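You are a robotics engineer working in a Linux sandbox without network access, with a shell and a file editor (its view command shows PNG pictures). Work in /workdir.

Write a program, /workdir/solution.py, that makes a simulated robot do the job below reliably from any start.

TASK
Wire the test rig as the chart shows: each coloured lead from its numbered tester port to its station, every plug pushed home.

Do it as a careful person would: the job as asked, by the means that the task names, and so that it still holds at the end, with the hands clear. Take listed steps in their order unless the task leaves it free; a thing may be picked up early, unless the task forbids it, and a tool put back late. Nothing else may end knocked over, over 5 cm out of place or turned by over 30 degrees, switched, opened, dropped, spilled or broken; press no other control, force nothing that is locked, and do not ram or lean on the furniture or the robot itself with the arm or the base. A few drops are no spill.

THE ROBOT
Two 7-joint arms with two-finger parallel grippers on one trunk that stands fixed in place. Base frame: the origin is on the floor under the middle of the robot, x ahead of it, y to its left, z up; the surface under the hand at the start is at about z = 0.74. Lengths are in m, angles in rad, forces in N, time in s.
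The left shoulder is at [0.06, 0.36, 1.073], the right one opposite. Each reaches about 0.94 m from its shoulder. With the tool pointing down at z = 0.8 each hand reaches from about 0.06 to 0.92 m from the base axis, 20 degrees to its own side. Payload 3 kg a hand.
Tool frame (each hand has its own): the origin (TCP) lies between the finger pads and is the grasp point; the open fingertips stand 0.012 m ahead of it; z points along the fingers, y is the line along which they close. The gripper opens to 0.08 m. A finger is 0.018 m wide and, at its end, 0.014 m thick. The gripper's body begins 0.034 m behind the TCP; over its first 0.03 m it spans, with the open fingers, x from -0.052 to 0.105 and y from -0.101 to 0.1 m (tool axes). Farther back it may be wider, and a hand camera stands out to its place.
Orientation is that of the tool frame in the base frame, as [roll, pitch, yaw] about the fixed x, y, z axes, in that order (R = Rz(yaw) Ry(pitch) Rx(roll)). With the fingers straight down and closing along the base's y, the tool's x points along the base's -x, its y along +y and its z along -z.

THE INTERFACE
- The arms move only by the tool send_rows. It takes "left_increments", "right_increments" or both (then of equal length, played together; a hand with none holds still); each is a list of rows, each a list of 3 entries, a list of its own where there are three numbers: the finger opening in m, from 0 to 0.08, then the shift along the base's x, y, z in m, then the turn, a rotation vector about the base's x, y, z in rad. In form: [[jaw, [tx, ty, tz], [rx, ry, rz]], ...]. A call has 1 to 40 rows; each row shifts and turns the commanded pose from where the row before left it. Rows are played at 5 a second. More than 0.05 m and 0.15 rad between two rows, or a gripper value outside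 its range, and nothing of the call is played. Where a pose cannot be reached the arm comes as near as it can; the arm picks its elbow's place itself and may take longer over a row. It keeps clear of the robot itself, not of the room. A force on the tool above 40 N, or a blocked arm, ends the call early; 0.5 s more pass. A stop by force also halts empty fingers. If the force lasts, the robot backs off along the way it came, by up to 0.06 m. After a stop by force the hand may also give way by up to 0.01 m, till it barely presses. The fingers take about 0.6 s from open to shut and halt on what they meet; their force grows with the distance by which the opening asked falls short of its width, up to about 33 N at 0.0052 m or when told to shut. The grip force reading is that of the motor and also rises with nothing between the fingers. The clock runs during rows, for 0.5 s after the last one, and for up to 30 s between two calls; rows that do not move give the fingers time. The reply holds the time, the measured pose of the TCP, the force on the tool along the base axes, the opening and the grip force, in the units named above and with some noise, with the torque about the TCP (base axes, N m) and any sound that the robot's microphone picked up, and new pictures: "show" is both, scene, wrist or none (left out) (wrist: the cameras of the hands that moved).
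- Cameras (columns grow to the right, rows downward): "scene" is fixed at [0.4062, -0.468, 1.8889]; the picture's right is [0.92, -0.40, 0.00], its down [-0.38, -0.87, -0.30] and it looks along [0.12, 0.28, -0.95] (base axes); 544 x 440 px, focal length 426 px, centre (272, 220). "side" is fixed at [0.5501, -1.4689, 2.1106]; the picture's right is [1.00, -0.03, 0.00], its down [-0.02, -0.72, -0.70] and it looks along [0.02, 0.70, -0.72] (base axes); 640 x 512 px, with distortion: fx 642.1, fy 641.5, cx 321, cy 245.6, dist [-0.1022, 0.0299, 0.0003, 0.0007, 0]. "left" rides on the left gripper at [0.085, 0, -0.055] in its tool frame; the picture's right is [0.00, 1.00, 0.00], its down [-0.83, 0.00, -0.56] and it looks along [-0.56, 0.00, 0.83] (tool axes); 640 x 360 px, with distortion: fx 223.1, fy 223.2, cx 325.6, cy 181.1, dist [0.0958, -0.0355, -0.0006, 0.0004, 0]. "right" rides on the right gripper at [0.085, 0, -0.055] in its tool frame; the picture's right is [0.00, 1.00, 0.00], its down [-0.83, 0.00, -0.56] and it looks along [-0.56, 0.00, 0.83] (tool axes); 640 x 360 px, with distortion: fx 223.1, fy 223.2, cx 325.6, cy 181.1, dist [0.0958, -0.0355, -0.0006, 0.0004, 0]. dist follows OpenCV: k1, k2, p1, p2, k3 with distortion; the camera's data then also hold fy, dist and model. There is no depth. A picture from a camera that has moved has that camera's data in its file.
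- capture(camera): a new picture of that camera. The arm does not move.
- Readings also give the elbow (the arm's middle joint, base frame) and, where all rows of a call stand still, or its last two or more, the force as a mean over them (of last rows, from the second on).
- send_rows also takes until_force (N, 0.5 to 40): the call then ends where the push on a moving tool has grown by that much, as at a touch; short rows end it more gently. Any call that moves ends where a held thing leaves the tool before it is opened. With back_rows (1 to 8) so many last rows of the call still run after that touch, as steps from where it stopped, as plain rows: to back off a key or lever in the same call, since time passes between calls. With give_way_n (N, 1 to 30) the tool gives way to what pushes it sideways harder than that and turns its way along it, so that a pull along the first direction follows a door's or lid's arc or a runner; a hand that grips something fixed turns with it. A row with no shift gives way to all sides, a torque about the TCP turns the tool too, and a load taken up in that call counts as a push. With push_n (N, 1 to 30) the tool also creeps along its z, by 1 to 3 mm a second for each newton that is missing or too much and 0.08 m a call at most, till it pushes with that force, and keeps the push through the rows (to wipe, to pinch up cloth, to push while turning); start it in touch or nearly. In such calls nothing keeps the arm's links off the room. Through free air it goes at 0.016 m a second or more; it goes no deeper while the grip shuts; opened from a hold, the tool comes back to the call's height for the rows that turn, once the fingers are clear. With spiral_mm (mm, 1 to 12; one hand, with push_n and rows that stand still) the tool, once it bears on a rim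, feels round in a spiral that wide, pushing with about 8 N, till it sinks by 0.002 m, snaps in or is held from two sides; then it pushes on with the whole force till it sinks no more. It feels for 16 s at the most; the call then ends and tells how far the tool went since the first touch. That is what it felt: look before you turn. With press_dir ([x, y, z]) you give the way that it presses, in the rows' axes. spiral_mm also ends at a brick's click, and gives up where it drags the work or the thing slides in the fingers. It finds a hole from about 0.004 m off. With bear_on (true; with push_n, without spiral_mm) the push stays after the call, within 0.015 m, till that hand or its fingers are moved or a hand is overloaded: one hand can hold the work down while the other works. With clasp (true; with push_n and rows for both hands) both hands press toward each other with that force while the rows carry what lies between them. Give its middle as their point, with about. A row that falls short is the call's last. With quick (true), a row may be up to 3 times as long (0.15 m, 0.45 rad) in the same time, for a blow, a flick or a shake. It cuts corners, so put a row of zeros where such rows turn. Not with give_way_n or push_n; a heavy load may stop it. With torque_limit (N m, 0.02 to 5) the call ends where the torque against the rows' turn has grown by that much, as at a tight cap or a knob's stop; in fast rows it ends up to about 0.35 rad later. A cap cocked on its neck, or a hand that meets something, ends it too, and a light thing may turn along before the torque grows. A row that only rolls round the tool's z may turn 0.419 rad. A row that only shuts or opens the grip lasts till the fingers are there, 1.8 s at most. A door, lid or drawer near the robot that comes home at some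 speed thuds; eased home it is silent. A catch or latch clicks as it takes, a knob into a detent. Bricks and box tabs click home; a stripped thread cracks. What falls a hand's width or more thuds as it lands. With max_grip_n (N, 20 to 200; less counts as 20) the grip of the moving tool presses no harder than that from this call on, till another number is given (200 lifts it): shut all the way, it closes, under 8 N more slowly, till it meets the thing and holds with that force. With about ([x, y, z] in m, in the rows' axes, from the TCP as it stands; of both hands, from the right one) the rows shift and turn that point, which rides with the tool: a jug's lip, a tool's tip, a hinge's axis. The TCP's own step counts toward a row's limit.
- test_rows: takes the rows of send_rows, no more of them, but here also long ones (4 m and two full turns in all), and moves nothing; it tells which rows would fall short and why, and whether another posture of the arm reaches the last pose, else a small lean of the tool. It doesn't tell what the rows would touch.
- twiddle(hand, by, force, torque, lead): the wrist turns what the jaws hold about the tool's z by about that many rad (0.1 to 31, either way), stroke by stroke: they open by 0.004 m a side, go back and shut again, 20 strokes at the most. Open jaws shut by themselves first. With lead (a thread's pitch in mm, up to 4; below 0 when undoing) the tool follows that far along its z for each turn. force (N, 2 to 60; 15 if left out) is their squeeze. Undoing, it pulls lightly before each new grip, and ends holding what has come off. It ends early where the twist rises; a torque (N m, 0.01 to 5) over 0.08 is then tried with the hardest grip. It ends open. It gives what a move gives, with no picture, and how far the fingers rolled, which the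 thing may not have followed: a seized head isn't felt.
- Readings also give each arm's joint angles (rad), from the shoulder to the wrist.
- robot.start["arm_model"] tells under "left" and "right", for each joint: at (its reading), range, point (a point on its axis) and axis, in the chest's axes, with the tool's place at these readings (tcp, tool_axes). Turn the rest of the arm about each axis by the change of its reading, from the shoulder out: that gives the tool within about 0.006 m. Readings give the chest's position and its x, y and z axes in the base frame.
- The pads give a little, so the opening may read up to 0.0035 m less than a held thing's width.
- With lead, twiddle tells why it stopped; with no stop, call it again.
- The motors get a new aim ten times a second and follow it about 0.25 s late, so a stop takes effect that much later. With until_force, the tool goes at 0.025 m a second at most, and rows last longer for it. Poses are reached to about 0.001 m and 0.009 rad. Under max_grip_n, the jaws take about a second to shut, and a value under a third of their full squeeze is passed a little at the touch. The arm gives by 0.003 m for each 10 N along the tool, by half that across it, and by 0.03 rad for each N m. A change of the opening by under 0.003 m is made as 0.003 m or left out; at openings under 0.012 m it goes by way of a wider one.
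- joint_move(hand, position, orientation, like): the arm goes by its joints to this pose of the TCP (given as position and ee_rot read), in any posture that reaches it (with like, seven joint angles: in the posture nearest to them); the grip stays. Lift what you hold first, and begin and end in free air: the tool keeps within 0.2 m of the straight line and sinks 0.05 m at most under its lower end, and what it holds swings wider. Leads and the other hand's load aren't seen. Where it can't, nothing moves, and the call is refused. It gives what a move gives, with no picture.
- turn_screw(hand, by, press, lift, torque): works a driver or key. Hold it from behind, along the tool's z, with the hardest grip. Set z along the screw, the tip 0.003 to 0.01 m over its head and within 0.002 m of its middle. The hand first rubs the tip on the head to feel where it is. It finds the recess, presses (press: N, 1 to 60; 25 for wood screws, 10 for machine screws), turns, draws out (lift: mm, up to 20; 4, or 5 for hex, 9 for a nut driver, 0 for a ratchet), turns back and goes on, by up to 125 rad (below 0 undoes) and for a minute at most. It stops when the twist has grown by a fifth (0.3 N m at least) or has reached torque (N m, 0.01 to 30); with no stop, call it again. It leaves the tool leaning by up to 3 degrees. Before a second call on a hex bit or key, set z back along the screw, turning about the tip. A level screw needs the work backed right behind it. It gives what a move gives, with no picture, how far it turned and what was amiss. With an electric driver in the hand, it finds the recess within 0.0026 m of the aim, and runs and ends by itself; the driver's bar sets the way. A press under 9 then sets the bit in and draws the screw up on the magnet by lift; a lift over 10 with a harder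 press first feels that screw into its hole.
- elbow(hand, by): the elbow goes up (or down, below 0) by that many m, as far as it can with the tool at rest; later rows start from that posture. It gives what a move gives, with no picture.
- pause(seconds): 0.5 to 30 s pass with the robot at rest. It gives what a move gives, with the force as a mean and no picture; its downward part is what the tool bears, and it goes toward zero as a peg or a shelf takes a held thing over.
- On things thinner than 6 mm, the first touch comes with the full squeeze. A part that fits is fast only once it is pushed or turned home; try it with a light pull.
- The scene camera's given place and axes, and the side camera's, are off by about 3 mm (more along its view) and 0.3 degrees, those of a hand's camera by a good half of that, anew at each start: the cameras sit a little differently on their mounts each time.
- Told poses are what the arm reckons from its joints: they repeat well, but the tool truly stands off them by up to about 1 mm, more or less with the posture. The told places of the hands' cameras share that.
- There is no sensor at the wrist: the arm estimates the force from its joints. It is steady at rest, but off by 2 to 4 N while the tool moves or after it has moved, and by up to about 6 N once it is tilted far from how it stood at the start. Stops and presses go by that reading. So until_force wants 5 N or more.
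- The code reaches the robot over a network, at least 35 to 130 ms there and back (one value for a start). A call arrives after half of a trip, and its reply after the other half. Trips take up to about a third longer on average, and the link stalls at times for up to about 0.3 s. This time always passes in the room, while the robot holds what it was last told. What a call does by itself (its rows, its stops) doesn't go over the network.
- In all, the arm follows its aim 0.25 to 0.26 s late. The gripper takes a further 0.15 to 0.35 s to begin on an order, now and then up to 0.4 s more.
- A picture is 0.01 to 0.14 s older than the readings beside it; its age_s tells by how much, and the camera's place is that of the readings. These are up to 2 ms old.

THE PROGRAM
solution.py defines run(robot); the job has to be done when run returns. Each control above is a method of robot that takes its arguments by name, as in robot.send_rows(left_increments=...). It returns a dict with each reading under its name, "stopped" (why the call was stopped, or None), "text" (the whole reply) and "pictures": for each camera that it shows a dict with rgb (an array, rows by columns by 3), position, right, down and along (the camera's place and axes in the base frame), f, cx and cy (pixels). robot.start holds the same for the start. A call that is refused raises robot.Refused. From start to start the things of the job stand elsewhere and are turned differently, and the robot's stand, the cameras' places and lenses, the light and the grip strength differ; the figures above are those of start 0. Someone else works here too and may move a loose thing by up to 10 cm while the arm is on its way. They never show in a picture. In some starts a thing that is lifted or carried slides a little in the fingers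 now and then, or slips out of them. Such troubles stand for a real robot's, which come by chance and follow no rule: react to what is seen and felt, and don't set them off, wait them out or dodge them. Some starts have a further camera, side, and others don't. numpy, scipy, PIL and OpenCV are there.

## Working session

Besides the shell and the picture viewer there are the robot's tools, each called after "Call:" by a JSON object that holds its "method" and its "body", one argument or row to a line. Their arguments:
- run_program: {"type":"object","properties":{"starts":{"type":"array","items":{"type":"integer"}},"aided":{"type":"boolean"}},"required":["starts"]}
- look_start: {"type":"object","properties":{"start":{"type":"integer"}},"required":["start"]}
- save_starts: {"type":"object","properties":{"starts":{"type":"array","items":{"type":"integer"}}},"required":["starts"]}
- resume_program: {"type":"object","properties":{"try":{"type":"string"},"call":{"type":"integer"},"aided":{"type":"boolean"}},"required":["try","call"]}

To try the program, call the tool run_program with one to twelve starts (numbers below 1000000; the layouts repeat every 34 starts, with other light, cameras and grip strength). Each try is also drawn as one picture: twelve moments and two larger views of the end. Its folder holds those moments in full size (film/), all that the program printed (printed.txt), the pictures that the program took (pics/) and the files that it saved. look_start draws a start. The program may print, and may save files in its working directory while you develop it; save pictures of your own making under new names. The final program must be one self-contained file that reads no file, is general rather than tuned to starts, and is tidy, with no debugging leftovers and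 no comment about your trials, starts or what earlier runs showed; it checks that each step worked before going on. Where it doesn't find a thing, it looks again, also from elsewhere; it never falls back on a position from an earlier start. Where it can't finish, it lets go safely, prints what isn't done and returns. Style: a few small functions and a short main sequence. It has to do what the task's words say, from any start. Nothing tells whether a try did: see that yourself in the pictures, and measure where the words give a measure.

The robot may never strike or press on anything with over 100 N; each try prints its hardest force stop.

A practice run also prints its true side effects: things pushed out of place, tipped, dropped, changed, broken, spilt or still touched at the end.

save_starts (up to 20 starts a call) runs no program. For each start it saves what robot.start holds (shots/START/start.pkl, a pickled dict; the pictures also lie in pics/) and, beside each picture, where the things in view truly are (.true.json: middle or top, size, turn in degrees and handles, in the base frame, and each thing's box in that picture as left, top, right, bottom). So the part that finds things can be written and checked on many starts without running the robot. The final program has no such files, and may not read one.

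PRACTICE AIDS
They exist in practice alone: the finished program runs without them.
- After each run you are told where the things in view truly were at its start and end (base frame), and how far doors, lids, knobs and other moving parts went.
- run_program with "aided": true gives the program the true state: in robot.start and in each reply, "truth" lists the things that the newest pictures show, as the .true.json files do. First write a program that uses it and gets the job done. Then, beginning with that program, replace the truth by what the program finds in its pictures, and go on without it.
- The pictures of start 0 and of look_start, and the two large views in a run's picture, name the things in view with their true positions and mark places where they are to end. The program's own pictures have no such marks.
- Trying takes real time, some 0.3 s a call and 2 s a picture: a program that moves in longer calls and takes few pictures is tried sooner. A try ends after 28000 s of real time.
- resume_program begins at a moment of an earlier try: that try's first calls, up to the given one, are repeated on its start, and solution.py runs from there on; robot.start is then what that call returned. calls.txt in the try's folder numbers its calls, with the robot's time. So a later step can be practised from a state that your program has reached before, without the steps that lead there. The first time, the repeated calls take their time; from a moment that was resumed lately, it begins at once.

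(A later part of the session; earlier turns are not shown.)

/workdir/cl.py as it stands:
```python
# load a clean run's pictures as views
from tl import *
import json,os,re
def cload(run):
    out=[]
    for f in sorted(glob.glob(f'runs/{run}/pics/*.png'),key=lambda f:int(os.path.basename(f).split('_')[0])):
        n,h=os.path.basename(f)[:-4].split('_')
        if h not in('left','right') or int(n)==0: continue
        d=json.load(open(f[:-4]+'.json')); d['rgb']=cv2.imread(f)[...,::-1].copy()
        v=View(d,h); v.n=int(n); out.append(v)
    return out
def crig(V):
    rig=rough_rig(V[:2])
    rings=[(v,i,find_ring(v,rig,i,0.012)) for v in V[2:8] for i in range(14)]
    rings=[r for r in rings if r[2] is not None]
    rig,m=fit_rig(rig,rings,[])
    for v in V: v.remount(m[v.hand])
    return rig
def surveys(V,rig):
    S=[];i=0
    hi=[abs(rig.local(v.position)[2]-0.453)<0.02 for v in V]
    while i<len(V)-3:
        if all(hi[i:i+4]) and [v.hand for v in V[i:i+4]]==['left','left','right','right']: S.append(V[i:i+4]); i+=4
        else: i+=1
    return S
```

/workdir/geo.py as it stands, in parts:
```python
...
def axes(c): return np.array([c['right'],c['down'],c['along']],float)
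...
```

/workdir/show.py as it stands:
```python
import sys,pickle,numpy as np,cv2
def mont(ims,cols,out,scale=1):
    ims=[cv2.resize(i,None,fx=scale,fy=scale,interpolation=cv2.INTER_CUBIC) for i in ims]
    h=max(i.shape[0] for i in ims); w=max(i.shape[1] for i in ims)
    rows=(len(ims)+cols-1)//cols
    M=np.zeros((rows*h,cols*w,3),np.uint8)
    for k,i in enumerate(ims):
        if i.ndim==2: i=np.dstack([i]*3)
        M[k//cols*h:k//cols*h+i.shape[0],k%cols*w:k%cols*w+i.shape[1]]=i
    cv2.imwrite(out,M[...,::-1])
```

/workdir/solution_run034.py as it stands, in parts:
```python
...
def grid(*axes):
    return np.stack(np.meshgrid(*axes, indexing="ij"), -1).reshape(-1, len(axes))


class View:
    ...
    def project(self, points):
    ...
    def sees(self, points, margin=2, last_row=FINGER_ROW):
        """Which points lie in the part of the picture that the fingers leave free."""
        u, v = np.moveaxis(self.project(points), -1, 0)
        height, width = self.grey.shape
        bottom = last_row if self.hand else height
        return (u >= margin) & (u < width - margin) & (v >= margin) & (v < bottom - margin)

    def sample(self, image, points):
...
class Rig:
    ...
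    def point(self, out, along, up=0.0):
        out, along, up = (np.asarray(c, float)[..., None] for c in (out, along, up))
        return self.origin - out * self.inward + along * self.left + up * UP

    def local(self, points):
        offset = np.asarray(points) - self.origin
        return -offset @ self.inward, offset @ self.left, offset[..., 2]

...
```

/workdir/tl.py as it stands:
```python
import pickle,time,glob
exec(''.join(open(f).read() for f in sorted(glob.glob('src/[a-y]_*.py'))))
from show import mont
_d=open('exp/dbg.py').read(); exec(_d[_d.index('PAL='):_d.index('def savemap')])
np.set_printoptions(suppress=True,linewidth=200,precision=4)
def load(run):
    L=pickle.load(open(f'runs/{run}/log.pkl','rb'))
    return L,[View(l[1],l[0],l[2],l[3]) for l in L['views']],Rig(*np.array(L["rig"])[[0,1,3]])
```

View /workdir/v/b.png

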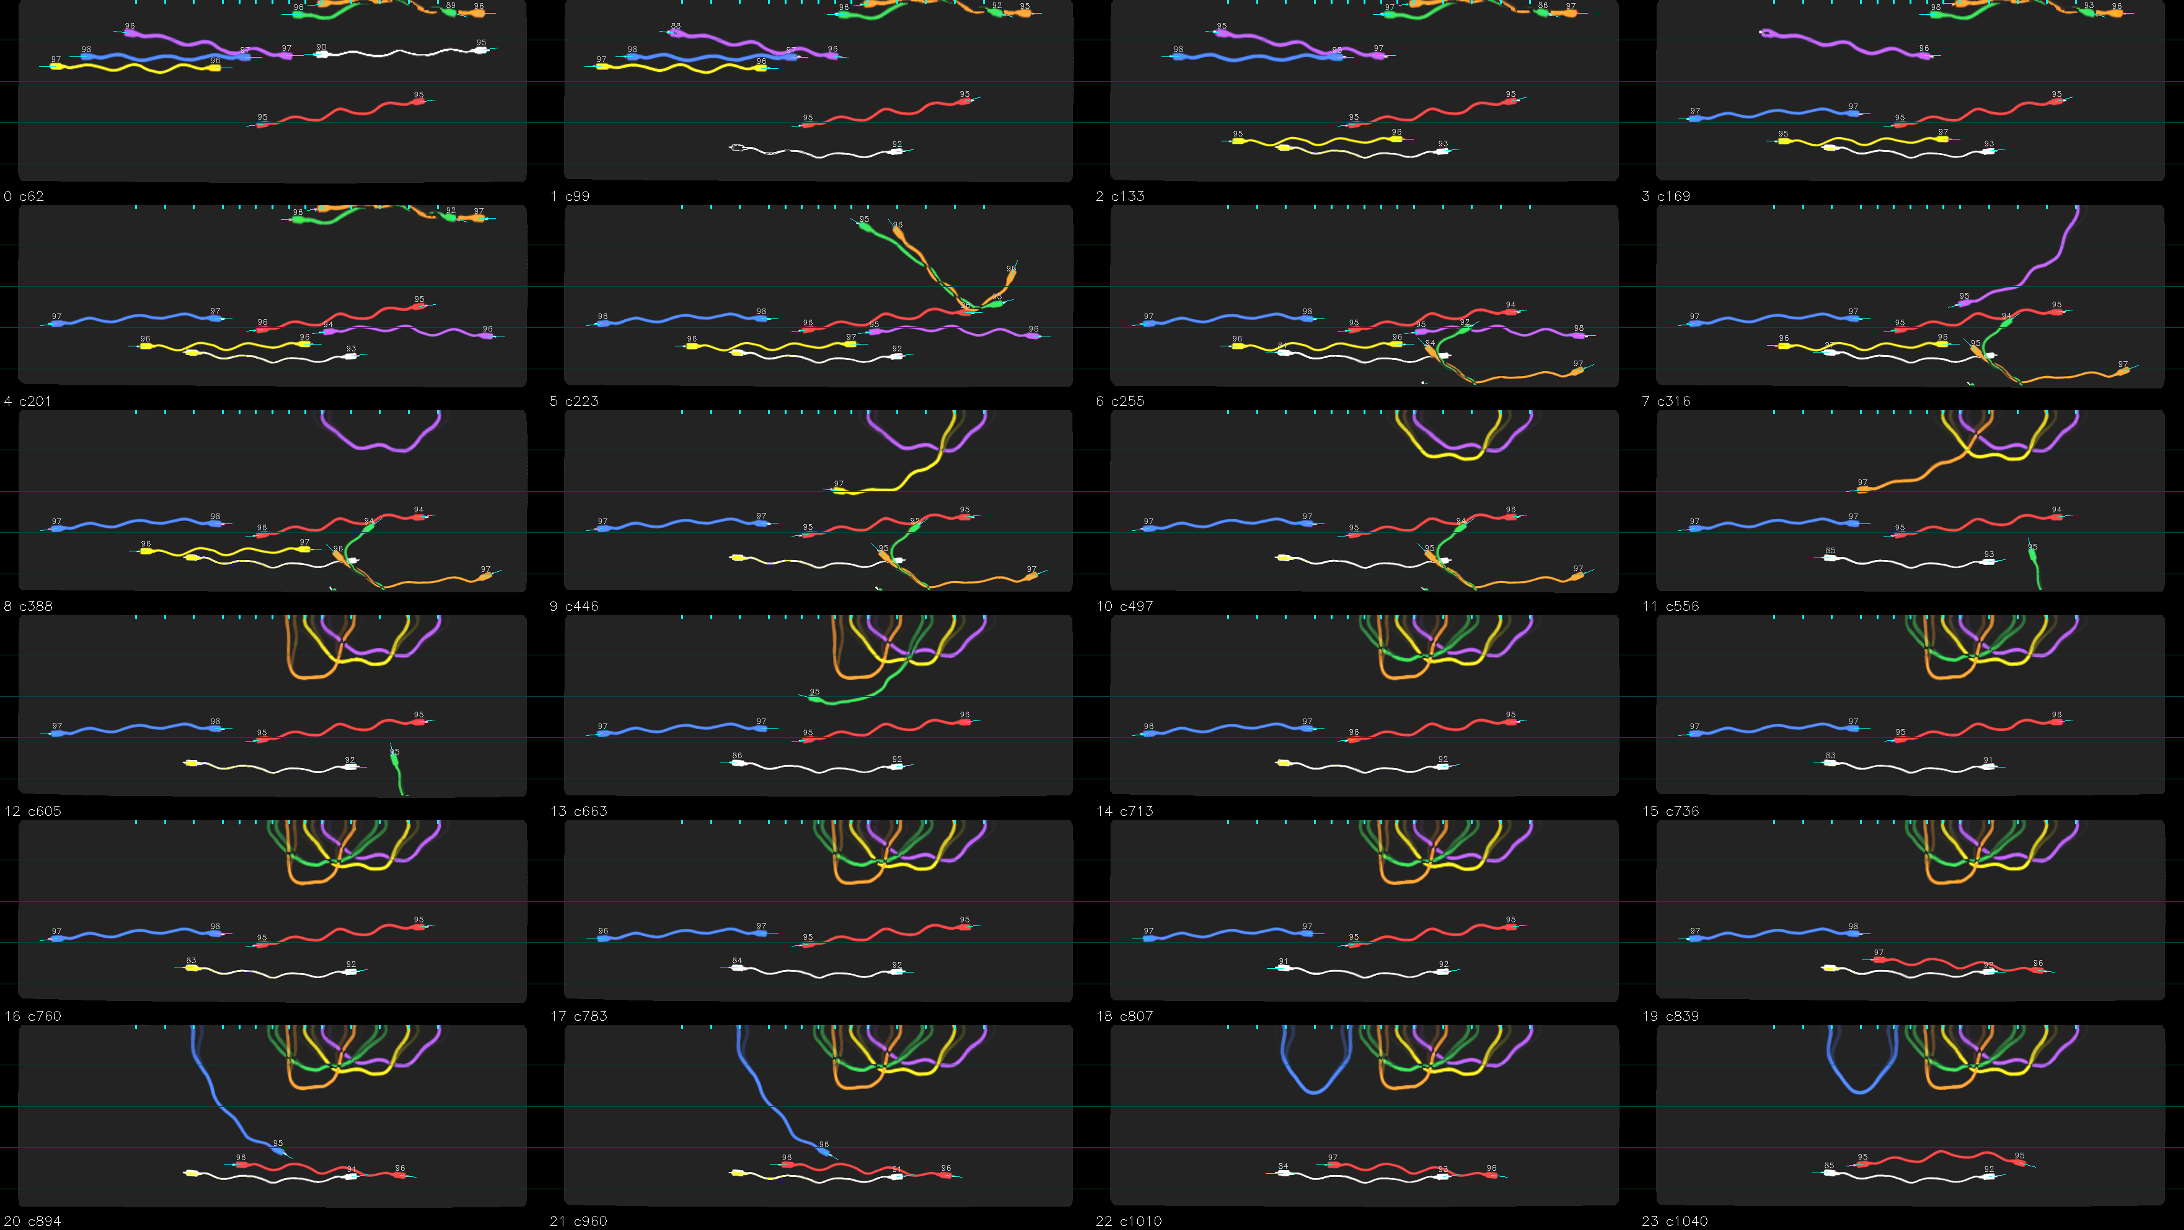

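View /workdir/v/a.png

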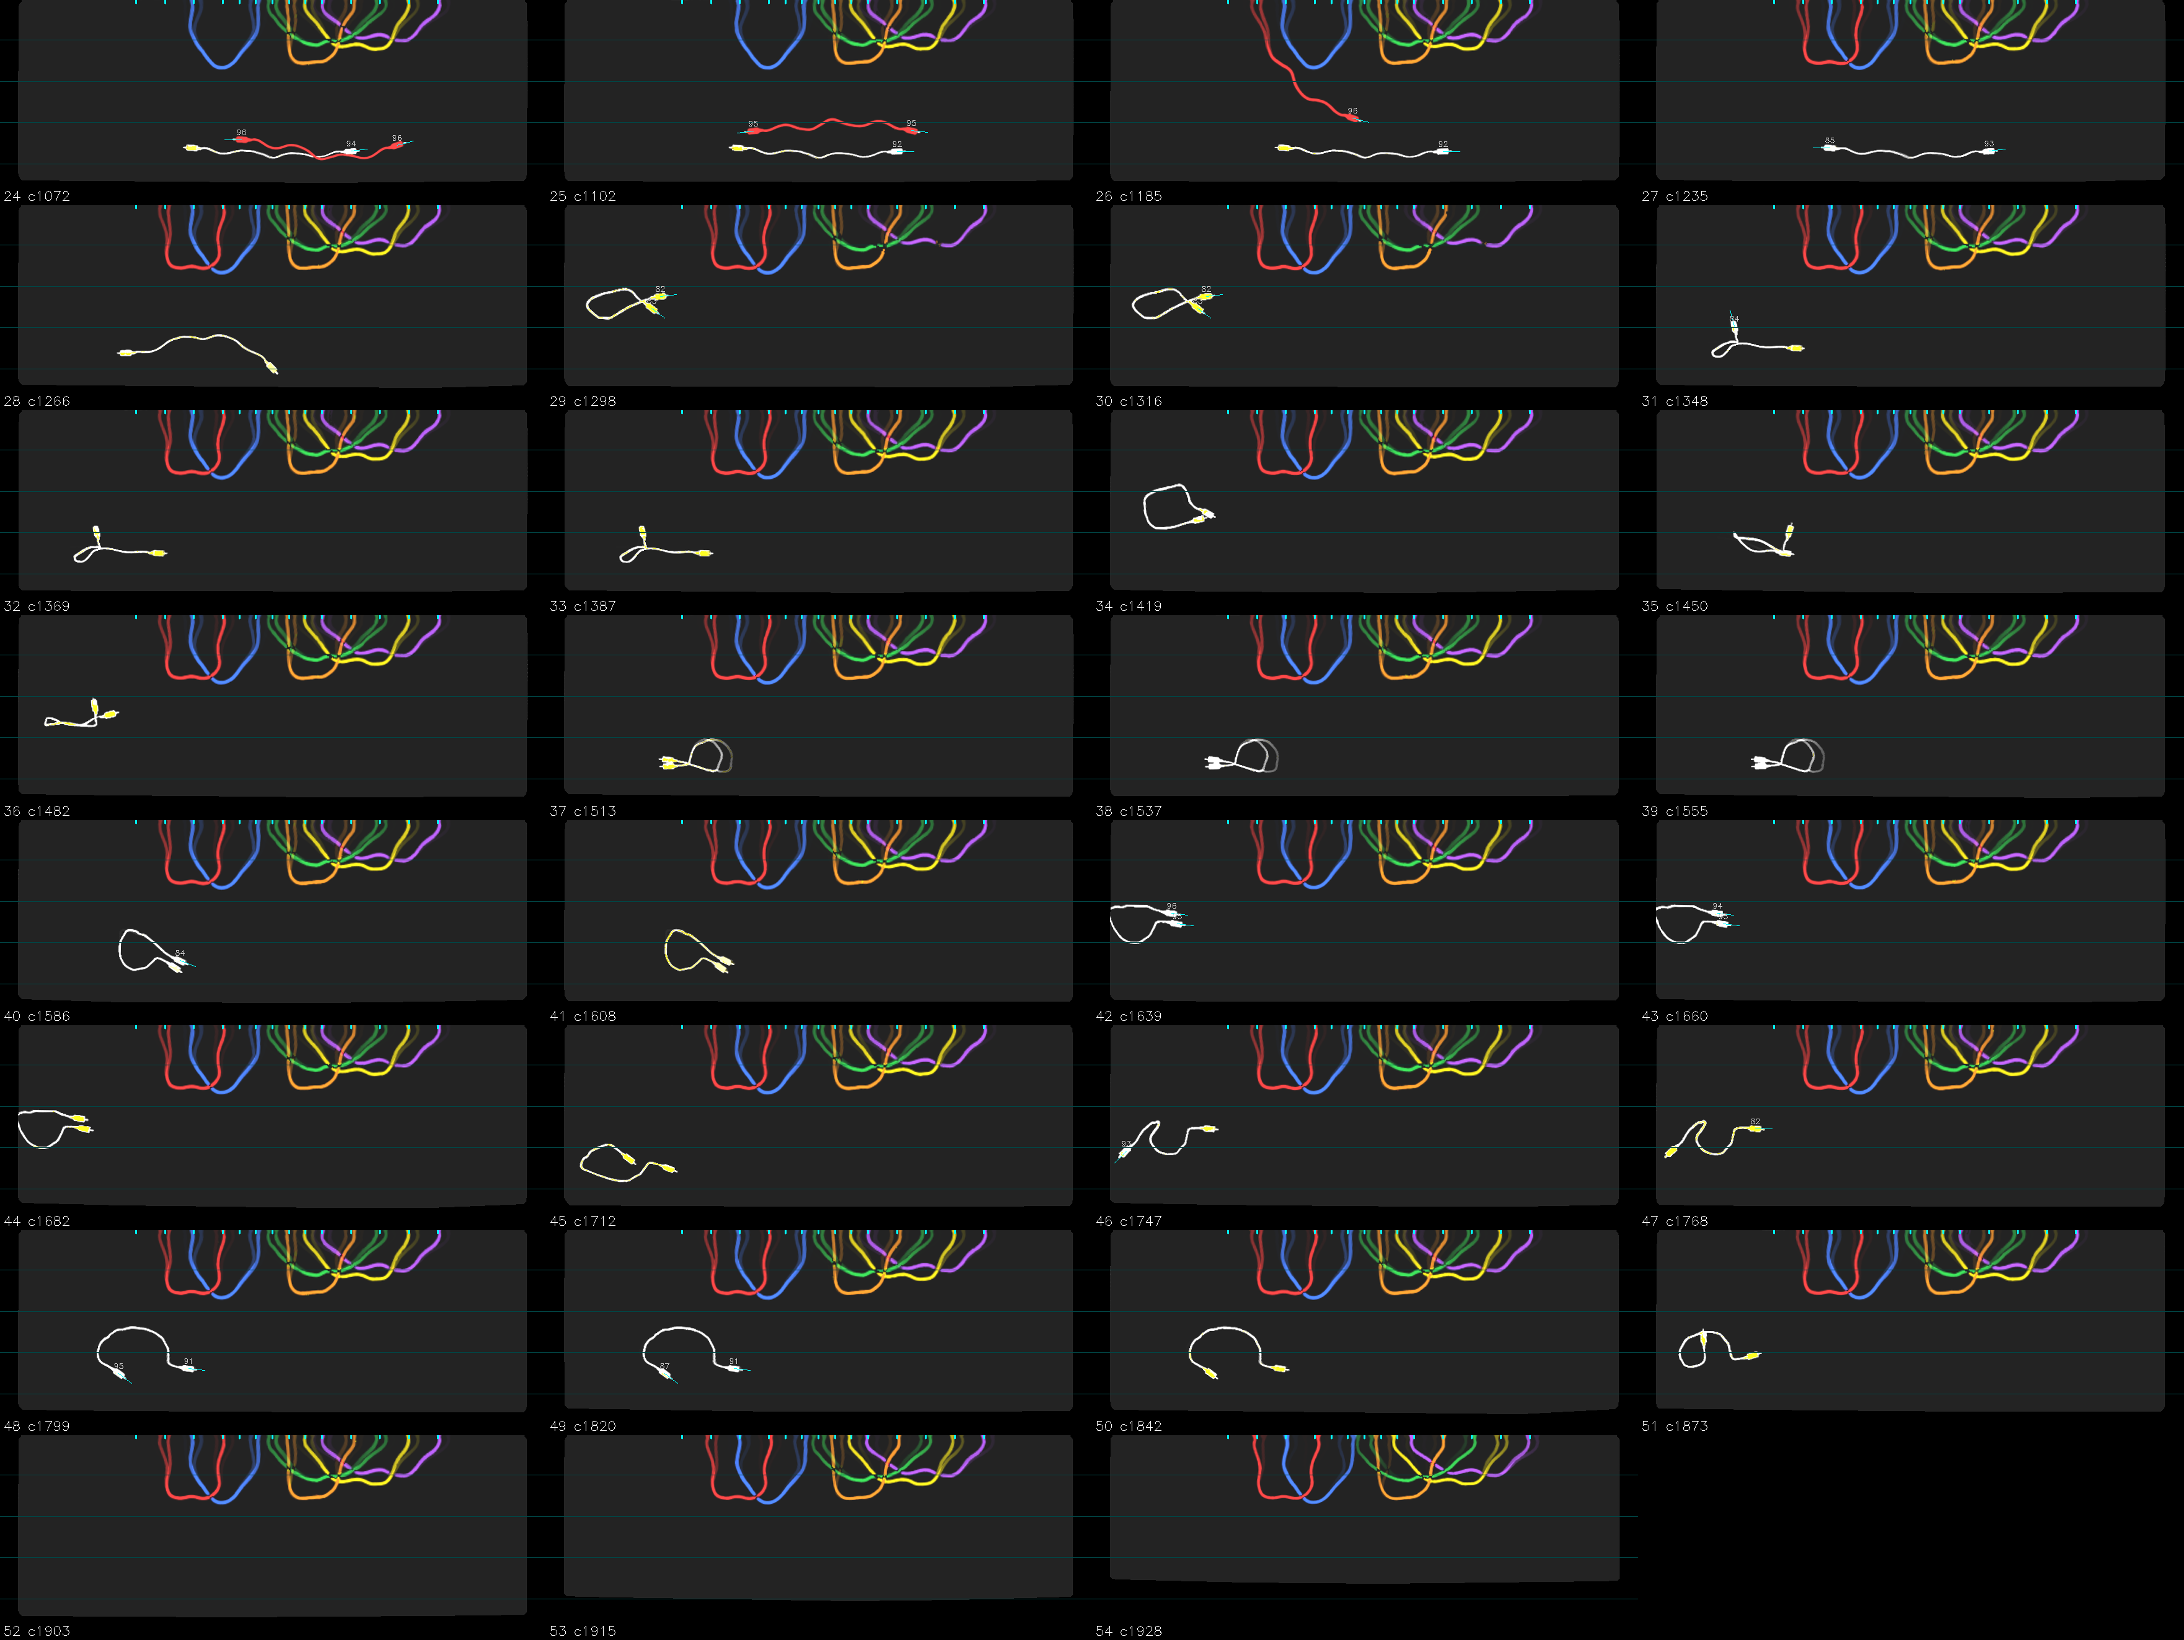

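View /workdir/runs/035_start228/film.png

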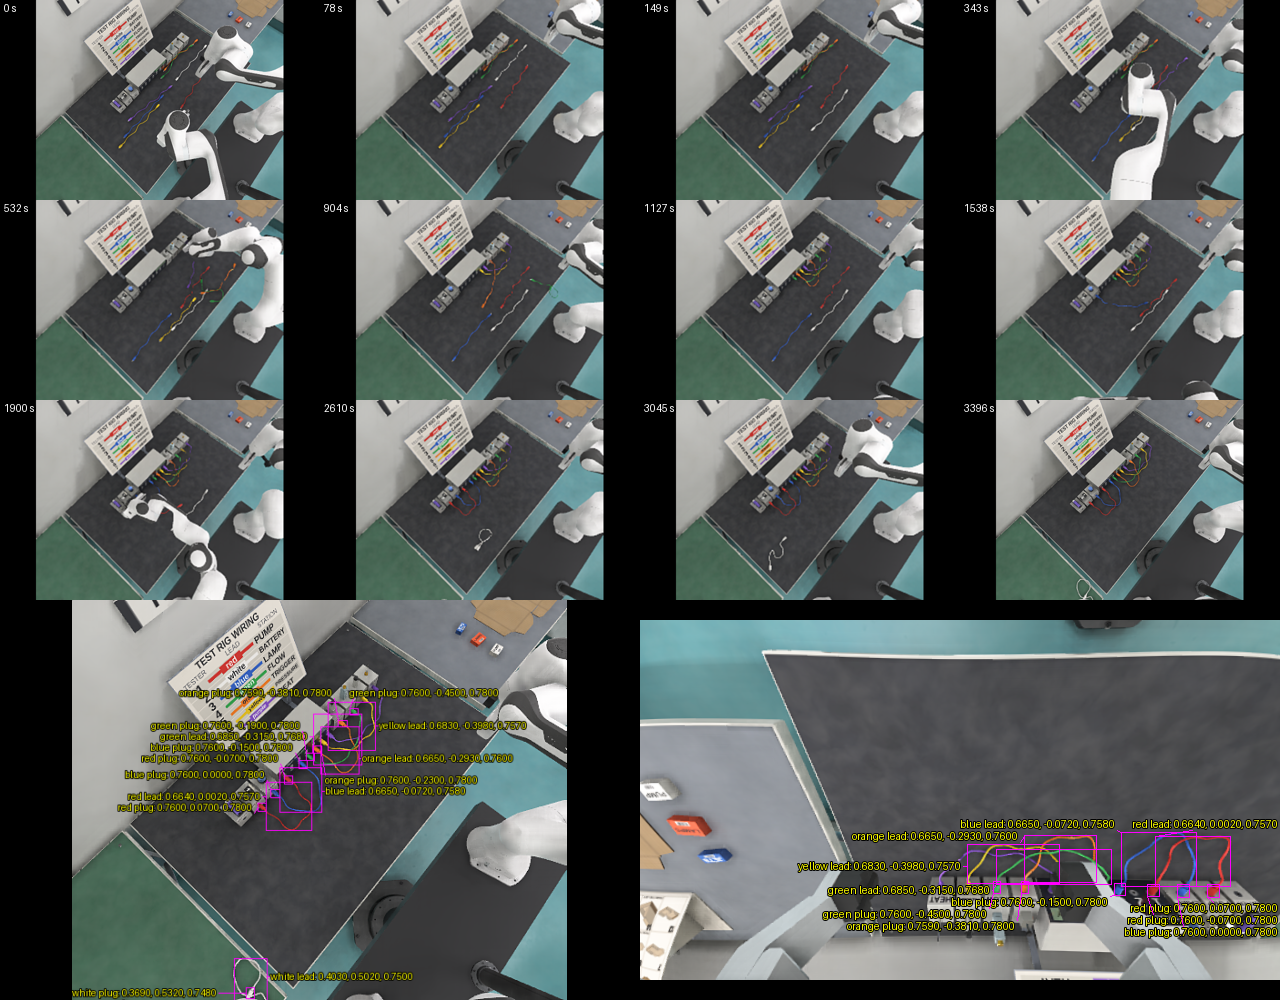

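```bash
cd /workdir; cat src/c_leads.py; cat src/f_fit.py; sed -n '/^class View/,$p' src/a_cam.py
```

```text
# ---- Finding the leads

HUES = {"red": 1, "orange": 21, "yellow": 47, "green": 128, "blue": 220, "purple": 264}
COLOURS = list(HUES) + ["white"]
BODY_R, BODY_HALF, LEAD_LENGTH = 0.007, 0.013, 0.43
MAP_CELL = 0.0015
MAP_OUT, MAP_ALONG = np.mgrid[0.004:0.5:MAP_CELL, -0.66:0.66:MAP_CELL]


def hue_misses(hue):
    """How many degrees a hue lies from that of each coloured lead."""
    return abs((hue[..., None] - np.array(list(HUES.values()), np.float32) + 180) % 360 - 180)


def colour_layers(view, rig):
    """Per pixel, how surely it shows each lead colour (0 to 1), and last whether it shows the dark bench."""
    probes = rig.point(*grid(np.arange(0.02, 0.4, 0.01), np.arange(-0.58, 0.58, 0.01)).T)
    probes = probes[view.sees(probes)]
    rgb = view.rgb.astype(np.float32)
    bench = np.median(view.sample(rgb, probes) if len(probes) > 20 else rgb[:100].reshape(-1, 3), 0)
    rgb /= np.maximum(bench, 1)
    hue, saturation, _ = cv2.split(cv2.cvtColor(rgb, cv2.COLOR_RGB2HSV))
    chroma = rgb.max(2) - rgb.min(2)
    miss = hue_misses(hue)
    nearest = (miss == miss.min(2, keepdims=True)) & (miss < 22)
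    strength = np.dstack([nearest * (chroma * (saturation > 0.22))[..., None], (rgb.min(2) - 1) * (saturation <= 0.22)])
    level = strength / np.maximum(ndimage.maximum_filter(strength, (5, 5, 1)), [0.8] * len(HUES) + [1.4])
    dark = (chroma < 0.2) & (rgb.max(2) < 1.4)
    return np.dstack([np.clip((level - 0.3) / 0.4, 0, 1), dark]).astype(np.float32)


def plug_templates(colour):
    """For each heading, weights on the map that favour a plug's body with its cord behind and nothing ahead."""
    yaws = np.arange(48) * np.pi / 24
    out, along = np.mgrid[-24:25, -24:25] * MAP_CELL
    for yaw in yaws:
        a, b = -out * np.cos(yaw) + along * np.sin(yaw), abs(out * np.sin(yaw) + along * np.cos(yaw))
        body = (abs(a) < 0.012) & (b < 0.006)
        tail = (a < -0.013) & (a > -0.029) & (b < 0.003)
        flank = (a > -0.022) & (a < 0.014) & (b > 0.0105) & (b < 0.014)
        nose = (a > 0.017) & (a < 0.033) & (b < 0.007)
        if colour == "white":
            nose &= (a > 0.026) | (b > 0.005)
        parts = ((body, 0.8), (tail, 0.2), (flank, -0.5), (nose, -0.3))
        yield yaw, sum(weight * part / part.sum() for part, weight in parts).astype(np.float32)


class Plug:
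    """A loose plug; its pin points toward the heading `yaw`, raised by `pitch`."""

    def __init__(self, colour, centre, yaw, score, pitch=0.0):
        self.colour, self.centre, self.yaw, self.score, self.pitch = colour, centre, wrap(yaw), score, pitch


class BenchMap:
    """The bench seen from above, pieced together from several pictures."""

    def __init__(self, views, rig):
        self.rig = rig
        self.points = rig.point(MAP_OUT, MAP_ALONG, 0.006)
        total = np.zeros(MAP_OUT.shape + (len(COLOURS) + 1,), np.float32)
        weight = np.zeros(MAP_OUT.shape, np.float32)
        for view in views:
            seen = view.sees(self.points)
            sight = view.position - self.points[seen]
            share = (sight[:, 2] ** 2 / np.linalg.norm(sight, axis=1) ** 3) ** 8
            layers = colour_layers(view, rig)
            values = [view.sample(layers[..., k:k + 4].copy(), self.points[seen]) for k in (0, 4)]
            total[seen] += share[:, None] * np.hstack(values)
            weight[seen] += share
        layers = total / np.maximum(weight, 1e-20)[..., None]
        self.top = self.outline(layers[..., -1] > 0.5)
        self.layers = layers[..., :-1] * self.top[..., None]
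        self.plugs = {colour: self.find_plugs(colour) for colour in COLOURS}
        for k, plugs in enumerate(self.plugs.values()):
            if len(plugs) == 2:
                self.layers[..., k] *= sum(np.linalg.norm(self.points - p.centre, axis=2) for p in plugs) < LEAD_LENGTH

    @staticmethod
    def outline(dark):
        """Where the bench is: the hull of the dark top in front of the tester."""
        labels, _ = ndimage.label(ndimage.binary_opening(dark, iterations=3))
        near = labels[(MAP_OUT < 0.3) & (abs(MAP_ALONG) < 0.3)]
        cells = np.argwhere(np.isin(labels, np.unique(near[near > 0])))
        hull = cv2.convexHull(cells[:, ::-1].astype(np.int32))
        return cv2.erode(cv2.fillConvexPoly(np.zeros(dark.shape, np.uint8), hull, 1), np.ones((5, 5), np.uint8)) > 0

    def layer(self, colour):
        return np.ascontiguousarray(self.layers[..., COLOURS.index(colour)])

    def lookup(self, image, points):
        out, along, _ = self.rig.local(points)
        cells = [(out - MAP_OUT[0, 0]) / MAP_CELL, (along - MAP_ALONG[0, 0]) / MAP_CELL]
        return ndimage.map_coordinates(image, cells, order=1, mode="nearest")

    def room(self, colour):
        """For each cell, how far it is to a lead of another colour or to the bench's edge."""
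        others = cv2.blur(self.layers[..., [c != colour for c in COLOURS]].sum(2), (3, 3)) > 0.55
        return ndimage.distance_transform_edt(~others & (self.top | (MAP_OUT < 0.02))) * MAP_CELL

    def find_plugs(self, colour):
        """The loose plugs of that colour, the surer one first."""
        own = self.layer(colour)
        thick = cv2.blur(own, (7, 7))
        peaks = np.argwhere((thick > 0.65) & (thick >= cv2.dilate(thick, np.ones((9, 9))) - 0.02))
        padded = np.pad(own, 36)
        templates = list(plug_templates(colour))
        found, tried = [], []
        for peak in peaks[np.argsort(-thick[tuple(peaks.T)])]:
            if len(tried) >= 6 or any(np.hypot(*(peak - other)) < 8 for other in tried):
                continue
            tried.append(peak)
            patch = padded[peak[0]:peak[0] + 73, peak[1]:peak[1] + 73]
            scores = np.array([cv2.matchTemplate(patch, template, cv2.TM_CCORR) for _, template in templates])
            k, row, col = np.unravel_index(np.argmax(scores), scores.shape)
            out, along = (peak + [row - 12, col - 12]) * MAP_CELL + [MAP_OUT[0, 0], MAP_ALONG[0, 0]]
            found.append(Plug(colour, self.rig.point(out, along, BODY_R), self.rig.yaw + templates[k][0], scores.max()))
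        kept = []
        for plug in sorted(found, key=lambda p: -p.score):
            if plug.score > 0.82 and all(np.linalg.norm(plug.centre - other.centre) > 0.02 for other in kept):
                kept.append(plug)
        return kept[:2]

    def cord(self, colour):
        """Points along the middle of a lead, and the lead's direction at each."""
        smooth = cv2.GaussianBlur(self.layer(colour), (0, 0), 2)
        by_out, by_along = np.gradient(smooth)
        tensor = [cv2.GaussianBlur(t, (0, 0), 4) for t in (2 * by_out * by_along, by_along ** 2 - by_out ** 2)]
        ridge = (smooth > 0.35) & (smooth > 0.93 * cv2.dilate(smooth, np.ones((3, 3))))
        return self.points[ridge], self.rig.yaw + 0.5 * np.arctan2(tensor[0][ridge], tensor[1][ridge])


# ---- A plug's exact pose; its parts are cylinders (from, to, radius) along its axis

BODY, RELIEF, PIN = (-0.0122, 0.0122, 0.007), (-0.022, -0.012, 0.0033), (0.012, 0.022, 0.0022)
TAIL, HALO = (-0.045, -0.021, 0.007), (-0.017, 0.017, 0.011)
WINDOW = 90


def plug_axes(yaw, pitch):
    """The directions along a plug, to its left and above it."""
    return (turn(yaw * UP) @ turn([0, -pitch, 0])).T


def silhouette(view, corner, parts, at):
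    """How parts of a plug at (x, y, z, yaw, pitch) would look in a window of the picture."""
    axis, left, above = plug_axes(*at[3:])
    angles = np.linspace(0, 2 * np.pi, 24)[:, None]
    circle = np.cos(angles) * left + np.sin(angles) * above
    image = np.zeros((6 * WINDOW, 6 * WINDOW), np.uint8)
    for *ends, radius in parts:
        pixels = view.project(np.vstack([at[:3] + end * axis + radius * circle for end in ends]))
        corners = np.round(((pixels - corner) * 6 + 2.5) * 16).astype(np.int32)
        cv2.fillConvexPoly(image, cv2.convexHull(corners), 255, shift=4)
    return cv2.resize(image.astype(np.float32) / 255, (WINDOW, WINDOW), interpolation=cv2.INTER_AREA)


def refit(views, rig, plug, pitch):
    """The plug's pose from its outline in close pictures, searched from a first guess at its pitch."""
    parts = [BODY, RELIEF, PIN] if plug.colour == "white" else [BODY, RELIEF]
    windows = [(view, np.round(view.project(plug.centre)) - WINDOW // 2) for view in views]
    seen = [cv2.warpAffine(colour_layers(view, rig)[..., COLOURS.index(plug.colour)].copy(),
                           np.c_[np.eye(2), -corner], (WINDOW, WINDOW)) for view, corner in windows]
    start = np.array([*plug.centre, plug.yaw, pitch])
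    steps = np.diag([0.0004, 0.0004, 0.0004, 0.02, 0.02])

    def drawn(at, shape):
        return np.array([silhouette(*window, shape, at) for window in windows])

    def residual(at, weight, blur):
        misses = ndimage.gaussian_filter((drawn(at, parts) - seen) * weight, (0, blur, blur))
        return np.concatenate([misses.ravel(), (at - start) / [0.02, 0.02, 0.01, 0.5, 0.5]])

    at = start
    for blur in (5, 5, 3, 3, 2, 2, 1, 1, 1):
        weight = 1 - drawn(at, [TAIL])
        slopes = np.array([residual(at + e, weight, blur) - residual(at - e, weight, blur) for e in steps]).T / 2
        at = at - np.linalg.lstsq(slopes, residual(at, weight, blur))[0] @ steps
    model, around = drawn(at, parts) * weight, drawn(at, [HALO]) * weight
    score = 1 - (abs(model - seen) * around).sum((1, 2)) / np.maximum(model.sum((1, 2)), 1)
    resting = TABLE_Z + max(radius * np.cos(at[4]) + end * abs(np.sin(at[4])) for _, end, radius in (BODY, PIN))
    height = at[2] if at[2] > resting + 0.0017 else resting
    return Plug(plug.colour, np.array([*at[:2], height]), at[3], score.min(), at[4])
class View:
    """One picture with its camera model; `mount` corrects the camera's told place and axes."""

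    def __init__(self, picture, hand=None, tool=None, mount=np.zeros(6)):
        self.rgb = np.asarray(picture["rgb"])
        self.hand, self.tool = hand, tool
        self.told = (np.array(picture["position"], float),
                     np.array([picture["right"], picture["down"], picture["along"]], float))
        self.focal = np.array([picture["f"], picture.get("fy", picture["f"])], float)
        self.centre = np.array([picture["cx"], picture["cy"]], float)
        self.dist = np.array(picture.get("dist", np.zeros(5)), float)
        self.grey = self.rgb.astype(np.float32).mean(2)
        self.remount(mount)

    def remount(self, mount):
        position, axes = self.told
        self.position = position + mount[:3] @ axes
        self.axes = turn(mount[3:]) @ axes

    def project(self, points):
        local = (np.asarray(points, float) - self.position) @ self.axes.T
        depth = np.maximum(local[..., 2], 1e-4)
        x, y = local[..., 0] / depth, local[..., 1] / depth
        k1, k2, p1, p2, k3 = self.dist
        r2 = np.minimum(x * x + y * y, 2.6)
        gain = 1 + r2 * (k1 + r2 * (k2 + r2 * k3))
        u = x * gain + 2 * p1 * x * y + p2 * (r2 + 2 * x * x)
        v = y * gain + p1 * (r2 + 2 * y * y) + 2 * p2 * x * y
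        return np.stack([u, v], -1) * self.focal + self.centre

    def sees(self, points, margin=2, last_row=FINGER_ROW):
        """Which points lie in the part of the picture that the fingers leave free."""
        u, v = np.moveaxis(self.project(points), -1, 0)
        height, width = self.grey.shape
        bottom = last_row if self.hand else height
        return (u >= margin) & (u < width - margin) & (v >= margin) & (v < bottom - margin)

    def sample(self, image, points):
        pixels = np.clip(self.project(points), -9, 9999).astype(np.float32)
        flat = pixels.reshape(-1, 2)
        pad = -len(flat) % 1024
        grid = np.concatenate([flat, np.zeros((pad, 2), np.float32)]).reshape(-1, 1024, 2)
        values = cv2.remap(image, grid, None, cv2.INTER_LINEAR, borderMode=cv2.BORDER_REPLICATE)
        return values.reshape((-1,) + image.shape[2:])[:len(flat)].reshape(pixels.shape[:-1] + image.shape[2:])


class Rig:
    """Frame of the socket row: `out` from its face, `along` to the left of port 4, `up` from the bench."""

    def __init__(self, x, y, yaw):
        self.origin = np.array([x, y, TABLE_Z])
        self.yaw = yaw
        self.inward = heading(yaw)
        self.left = np.cross(UP, self.inward)

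    def point(self, out, along, up=0.0):
        out, along, up = (np.asarray(c, float)[..., None] for c in (out, along, up))
        return self.origin - out * self.inward + along * self.left + up * UP

    def local(self, points):
        offset = np.asarray(points) - self.origin
        return -offset @ self.inward, offset @ self.left, offset[..., 2]

    def socket(self, index):
        return self.point(0, SOCKETS[index], SOCKET_Z)
```

```bash
cd /workdir; cat > t24.py <<'E'
from cl import *
V=cload('035_start228'); rig=crig(V)
sel=[v for v in V if 706<=v.n<=730 or 1805<=v.n<=1815]
print([(v.n,v.hand) for v in sel])
mont([v.rgb for v in sel[:9]],3,'v/a.png',0.9)
E
python t24.py
```

```text
[(707, 'left'), (711, 'right'), (713, 'right'), (721, 'left'), (723, 'left'), (728, 'left'), (730, 'left'), (1805, 'left'), (1807, 'left'), (1812, 'left'), (1814, 'left')]
```

View /workdir/v/a.png

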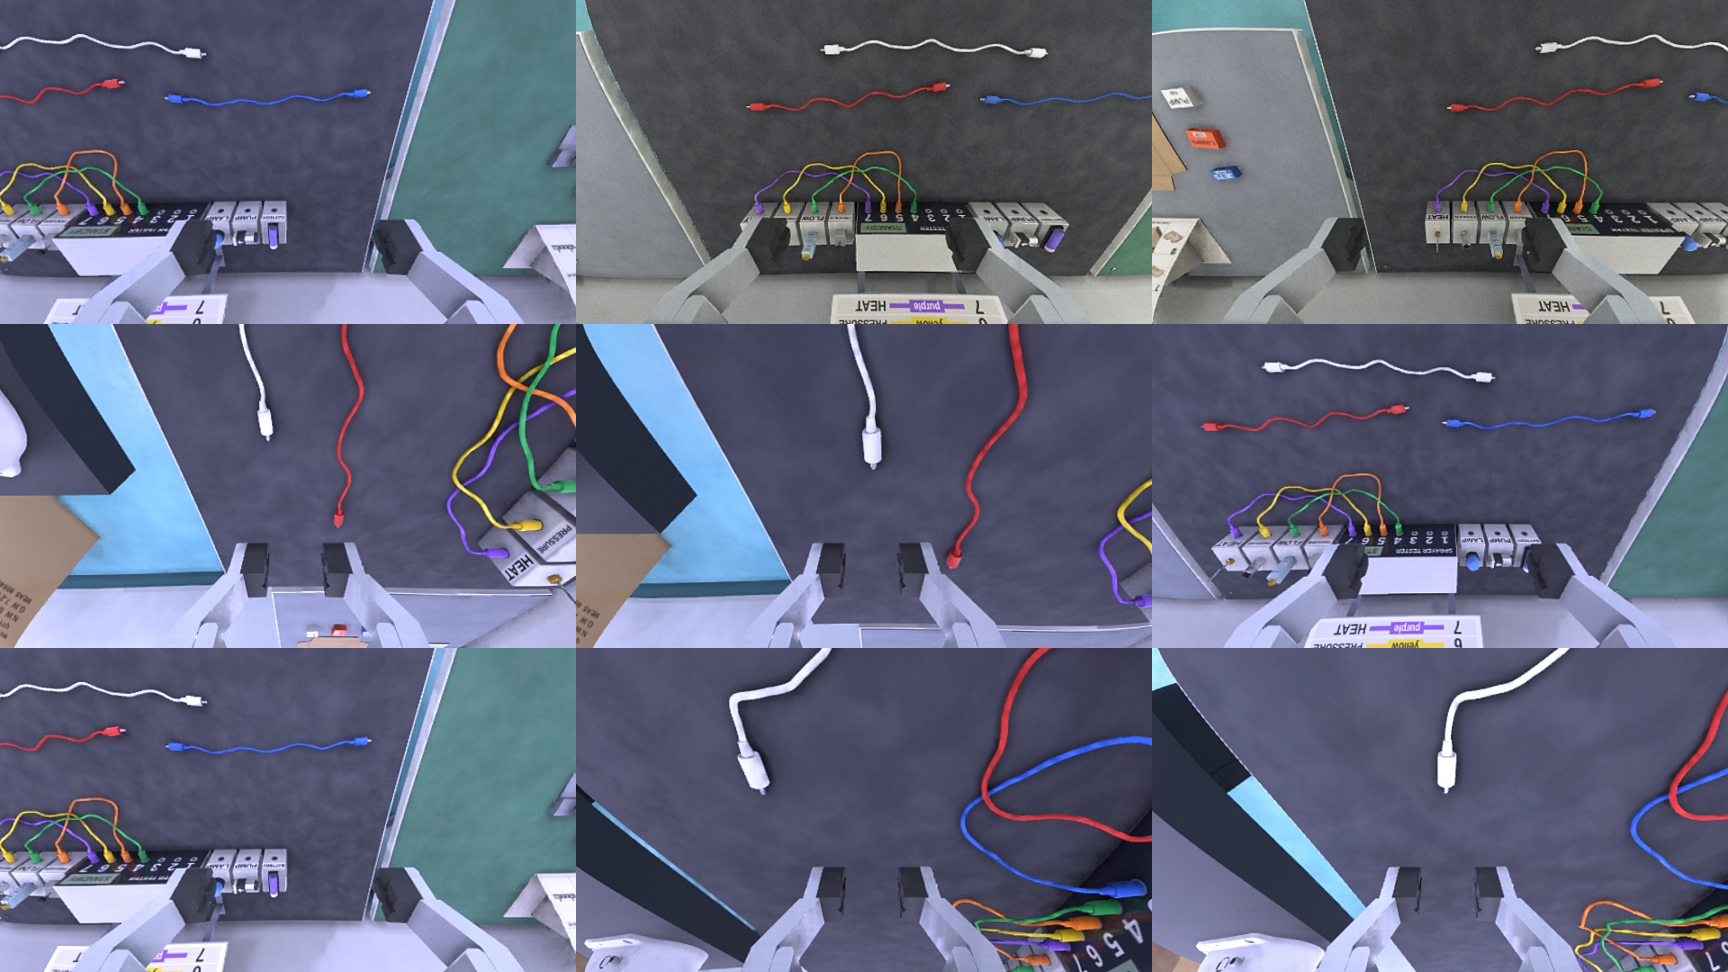

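```bash
cd /workdir; ls shots | wc -l; ls shots | tr '\n' ' '; ls shots/$(ls shots | head -1)/pics; cat tl.py; python - <<'E'
import cv2,numpy as np,json,glob
im=cv2.imread('runs/035_start228/pics/1807_left.png')[...,::-1] if glob.glob('runs/035_start228/pics/1807_left.png') else None
print(np.median(im[:200,200:450].reshape(-1,3),0))
print(im[135,315:340])
im=cv2.imread('runs/035_start228/pics/723_left.png')[...,::-1]
print(np.median(im[:200,200:450].reshape(-1,3),0))
print(im[135,315:342:2])
f=sorted(glob.glob('shots/*/pics/*left.true.json'))[0]; print(open(f).read()[:700])
E
```

```text
24
0 1 10 11 12 13 14 15 16 17 18 19 2 20 21 22 23 3 4 5 6 7 8 9 000_left.json
000_left.png
000_left.true.json
000_right.json
000_right.png
000_right.true.json
000_scene.json
000_scene.png
000_scene.true.json
000_side.json
000_side.png
000_side.true.json
import pickle,time,glob
exec(''.join(open(f).read() for f in sorted(glob.glob('src/[a-y]_*.py'))))
from show import mont
_d=open('exp/dbg.py').read(); exec(_d[_d.index('PAL='):_d.index('def savemap')])
np.set_printoptions(suppress=True,linewidth=200,precision=4)
def load(run):
    L=pickle.load(open(f'runs/{run}/log.pkl','rb'))
    return L,[View(l[1],l[0],l[2],l[3]) for l in L['views']],Rig(*np.array(L["rig"])[[0,1,3]])
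[ 85.  87. 116.]
[[ 54  56  77]
 [ 61  62  86]
 [172 173 196]
 [251 251 255]
 [255 255 255]
 [254 255 255]
 [255 255 255]
 [255 255 255]
 [255 255 255]
 [255 255 255]
 [255 255 255]
 [255 255 255]
 [255 255 255]
 [255 255 255]
 [255 254 255]
 [254 253 253]
 [255 254 254]
 [255 255 255]
 [255 255 255]
 [255 255 255]
 [255 255 255]
 [255 255 255]
 [107 107 124]
 [ 36  38  55]
 [ 44  46  62]]
[70. 71. 96.]
[[ 52  53  72]
 [ 42  43  63]
 [181 182 212]
 [238 239 255]
 [236 239 254]
 [236 238 254]
 [237 238 255]
 [236 238 255]
 [230 232 255]
 [223 223 255]
 [212 213 255]
 [207 207 251]
 [ 85  85 113]
 [ 39  39  55]]
{"time_s": 0.0, "things": [{"name": "red lead", "centre": [0.471, -0.27, 0.743], "corners": [[0.48, -0.099, 0.747], [0.48, -0.099, 0.747], [0.461, -0.441, 0.747], [0.461, -0.441, 0.747]], "top_z": 0.747, "box": [22, -66, 104, -39]}, {"name": "red plug", "centre": [0.481, -0.078, 0.747], "size": [0.014, 0.014, 0.046], "yaw": 3.0, "tilt": 90, "foot_top_z": [0.74, 0.754], "box": [119, -69, 153, -60]}, {"name": "red plug", "centre": [0.46, -0.461, 0.747], "size": [0.014, 0.014, 0.046], "yaw": 171.0, "tilt": 90, "foot_top_z": [0.74, 0.754]}, {"name": "white lead", "centre": [0.53, -0.406, 0.743], "corners": [[0.557, -0.237, 0.747], [0.557, -0.237, 0.747], [0.502, -0.575, 0.747], [0.502, -0.575, 0
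```

```bash
cd /workdir; nproc; ls -d runs/0[23]* | wc -l; cat > t25.py <<'E'
from cl import *
from multiprocessing import Pool
def one(run):
    try:
        V=cload(run)
        if len(V)<60: return []
        rig=crig(V)
    except Exception as e: return []
    out=[]
    for hand in('left','right'):
        H=np.zeros(360); B=[]; Wsat=[]
        for v in [v for v in V[11:] if v.hand==hand and v.axes[2,2]<-0.6 and rig.local(v.position)[0]>0.16][:40]:
            probes=rig.point(*grid(np.arange(0.02,0.4,0.01),np.arange(-0.58,0.58,0.01)).T); probes=probes[v.sees(probes)]
            if len(probes)<=20: continue
            raw=v.rgb.astype(np.float32); bench=np.median(v.sample(raw,probes),0); B.append(bench)
            P=rig.point(*grid(np.arange(0.05,0.38,0.001),np.arange(-0.5,0.5,0.001)).T,0.005); P=P[v.sees(P)]
            px=np.unique(np.round(v.project(P)).astype(int)@[1,1000]); m=np.zeros(raw.shape[:2],bool); m[px//1000,px%1000]=True
            rgb=raw/bench; h,s,_=cv2.split(cv2.cvtColor(rgb,cv2.COLOR_RGB2HSV)); c=rgb.max(2)-rgb.min(2)
            k=m&(c>0.7)&(s>0.4); H+=np.bincount(h[k].astype(int)%360,minlength=360)
            w=m&(rgb.min(2)>1.8)
            if w.sum()>30: Wsat.append((np.percentile(s[w],75),np.median(rgb.min(2)[w])))
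        out.append((run,hand,H,np.array(B),np.array(Wsat)))
    return out
if __name__=='__main__':
    cv2.setNumThreads(1)
    runs=sorted(os.path.basename(d) for d in glob.glob('runs/0[123]*') if os.path.basename(d)[:3] in('016','018','019','020','021','022','023','032','033','034','035'))
    with Pool(4) as p: R=[x for r in p.map(one,runs,1) for x in r]
    pickle.dump(R,open('colstat.pkl','wb')); print(len(R))
E
time timeout 570 python t25.py
```

```text
2
99
real	9m30.046s
user	0m0.782s
sys	0m0.173s
```

```bash
cd /workdir; pkill -f t25.py; python - <<'E'
s=open('t25.py').read()
a=s.index("            P=rig.point(*grid(np.arange(0.05,0.38,0.001)"); b=s.index("            rgb=raw/bench")
s=s[:a]+"""            P=rig.point(*grid(np.arange(0.05,0.38,0.01),np.arange(-0.5,0.5,0.01)).T,0.005); P=P[v.sees(P)]
            if len(P)<10: continue
            m=cv2.fillConvexPoly(np.zeros(raw.shape[:2],np.uint8),cv2.convexHull(np.round(v.project(P)).astype(np.int32)),1)>0
"""+s[b:]
s=s.replace("c=rgb.max(2)-rgb.min(2)","r,g,b=cv2.split(rgb); lo=np.minimum(np.minimum(r,g),b); c=np.maximum(np.maximum(r,g),b)-lo").replace("rgb.min(2)","lo").replace("[:40]","[:36:2]").replace("Pool(4)","Pool(2)").replace("'016','018','019',","")
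open('t25.py','w').write(s)
E
export OMP_NUM_THREADS=1 OPENBLAS_NUM_THREADS=1; time python -c "
from t25 import *
r=one('035_start228'); print(r[0][3].round(),r[0][4].round(2))" | head -50; time timeout 540 python t25.py
```

```text
[[ 79.  80. 107.]
 [ 77.  78. 105.]
 [ 72.  74.  98.]
 [ 73.  74. 100.]
 [ 79.  81. 108.]
 [ 75.  76. 102.]
 [ 75.  76. 102.]
 [ 78.  79. 106.]
 [ 69.  71.  95.]
 [ 76.  78. 104.]
 [ 79.  80. 108.]
 [ 73.  74. 100.]
 [ 73.  74. 100.]
 [ 73.  74.  99.]
 [ 73.  74. 100.]
 [ 72.  73.  98.]
 [ 74.  74. 100.]
 [ 79.  80. 108.]] [[0.22 2.39]
 [0.23 2.44]
 [0.16 2.38]
 [0.22 2.55]
 [0.27 2.35]
 [0.23 2.5 ]
 [0.22 2.5 ]
 [0.26 2.41]
 [0.17 2.62]
 [0.24 2.45]
 [0.26 2.37]
 [0.23 2.55]
 [0.22 2.55]
 [0.22 2.58]
 [0.23 2.56]
 [0.22 2.59]
 [0.2  2.54]
 [0.26 2.37]]
182
real	0m8.367s
user	0m6.434s
sys	0m0.931s

real	3m25.328s
user	5m29.723s
sys	0m32.518s
```

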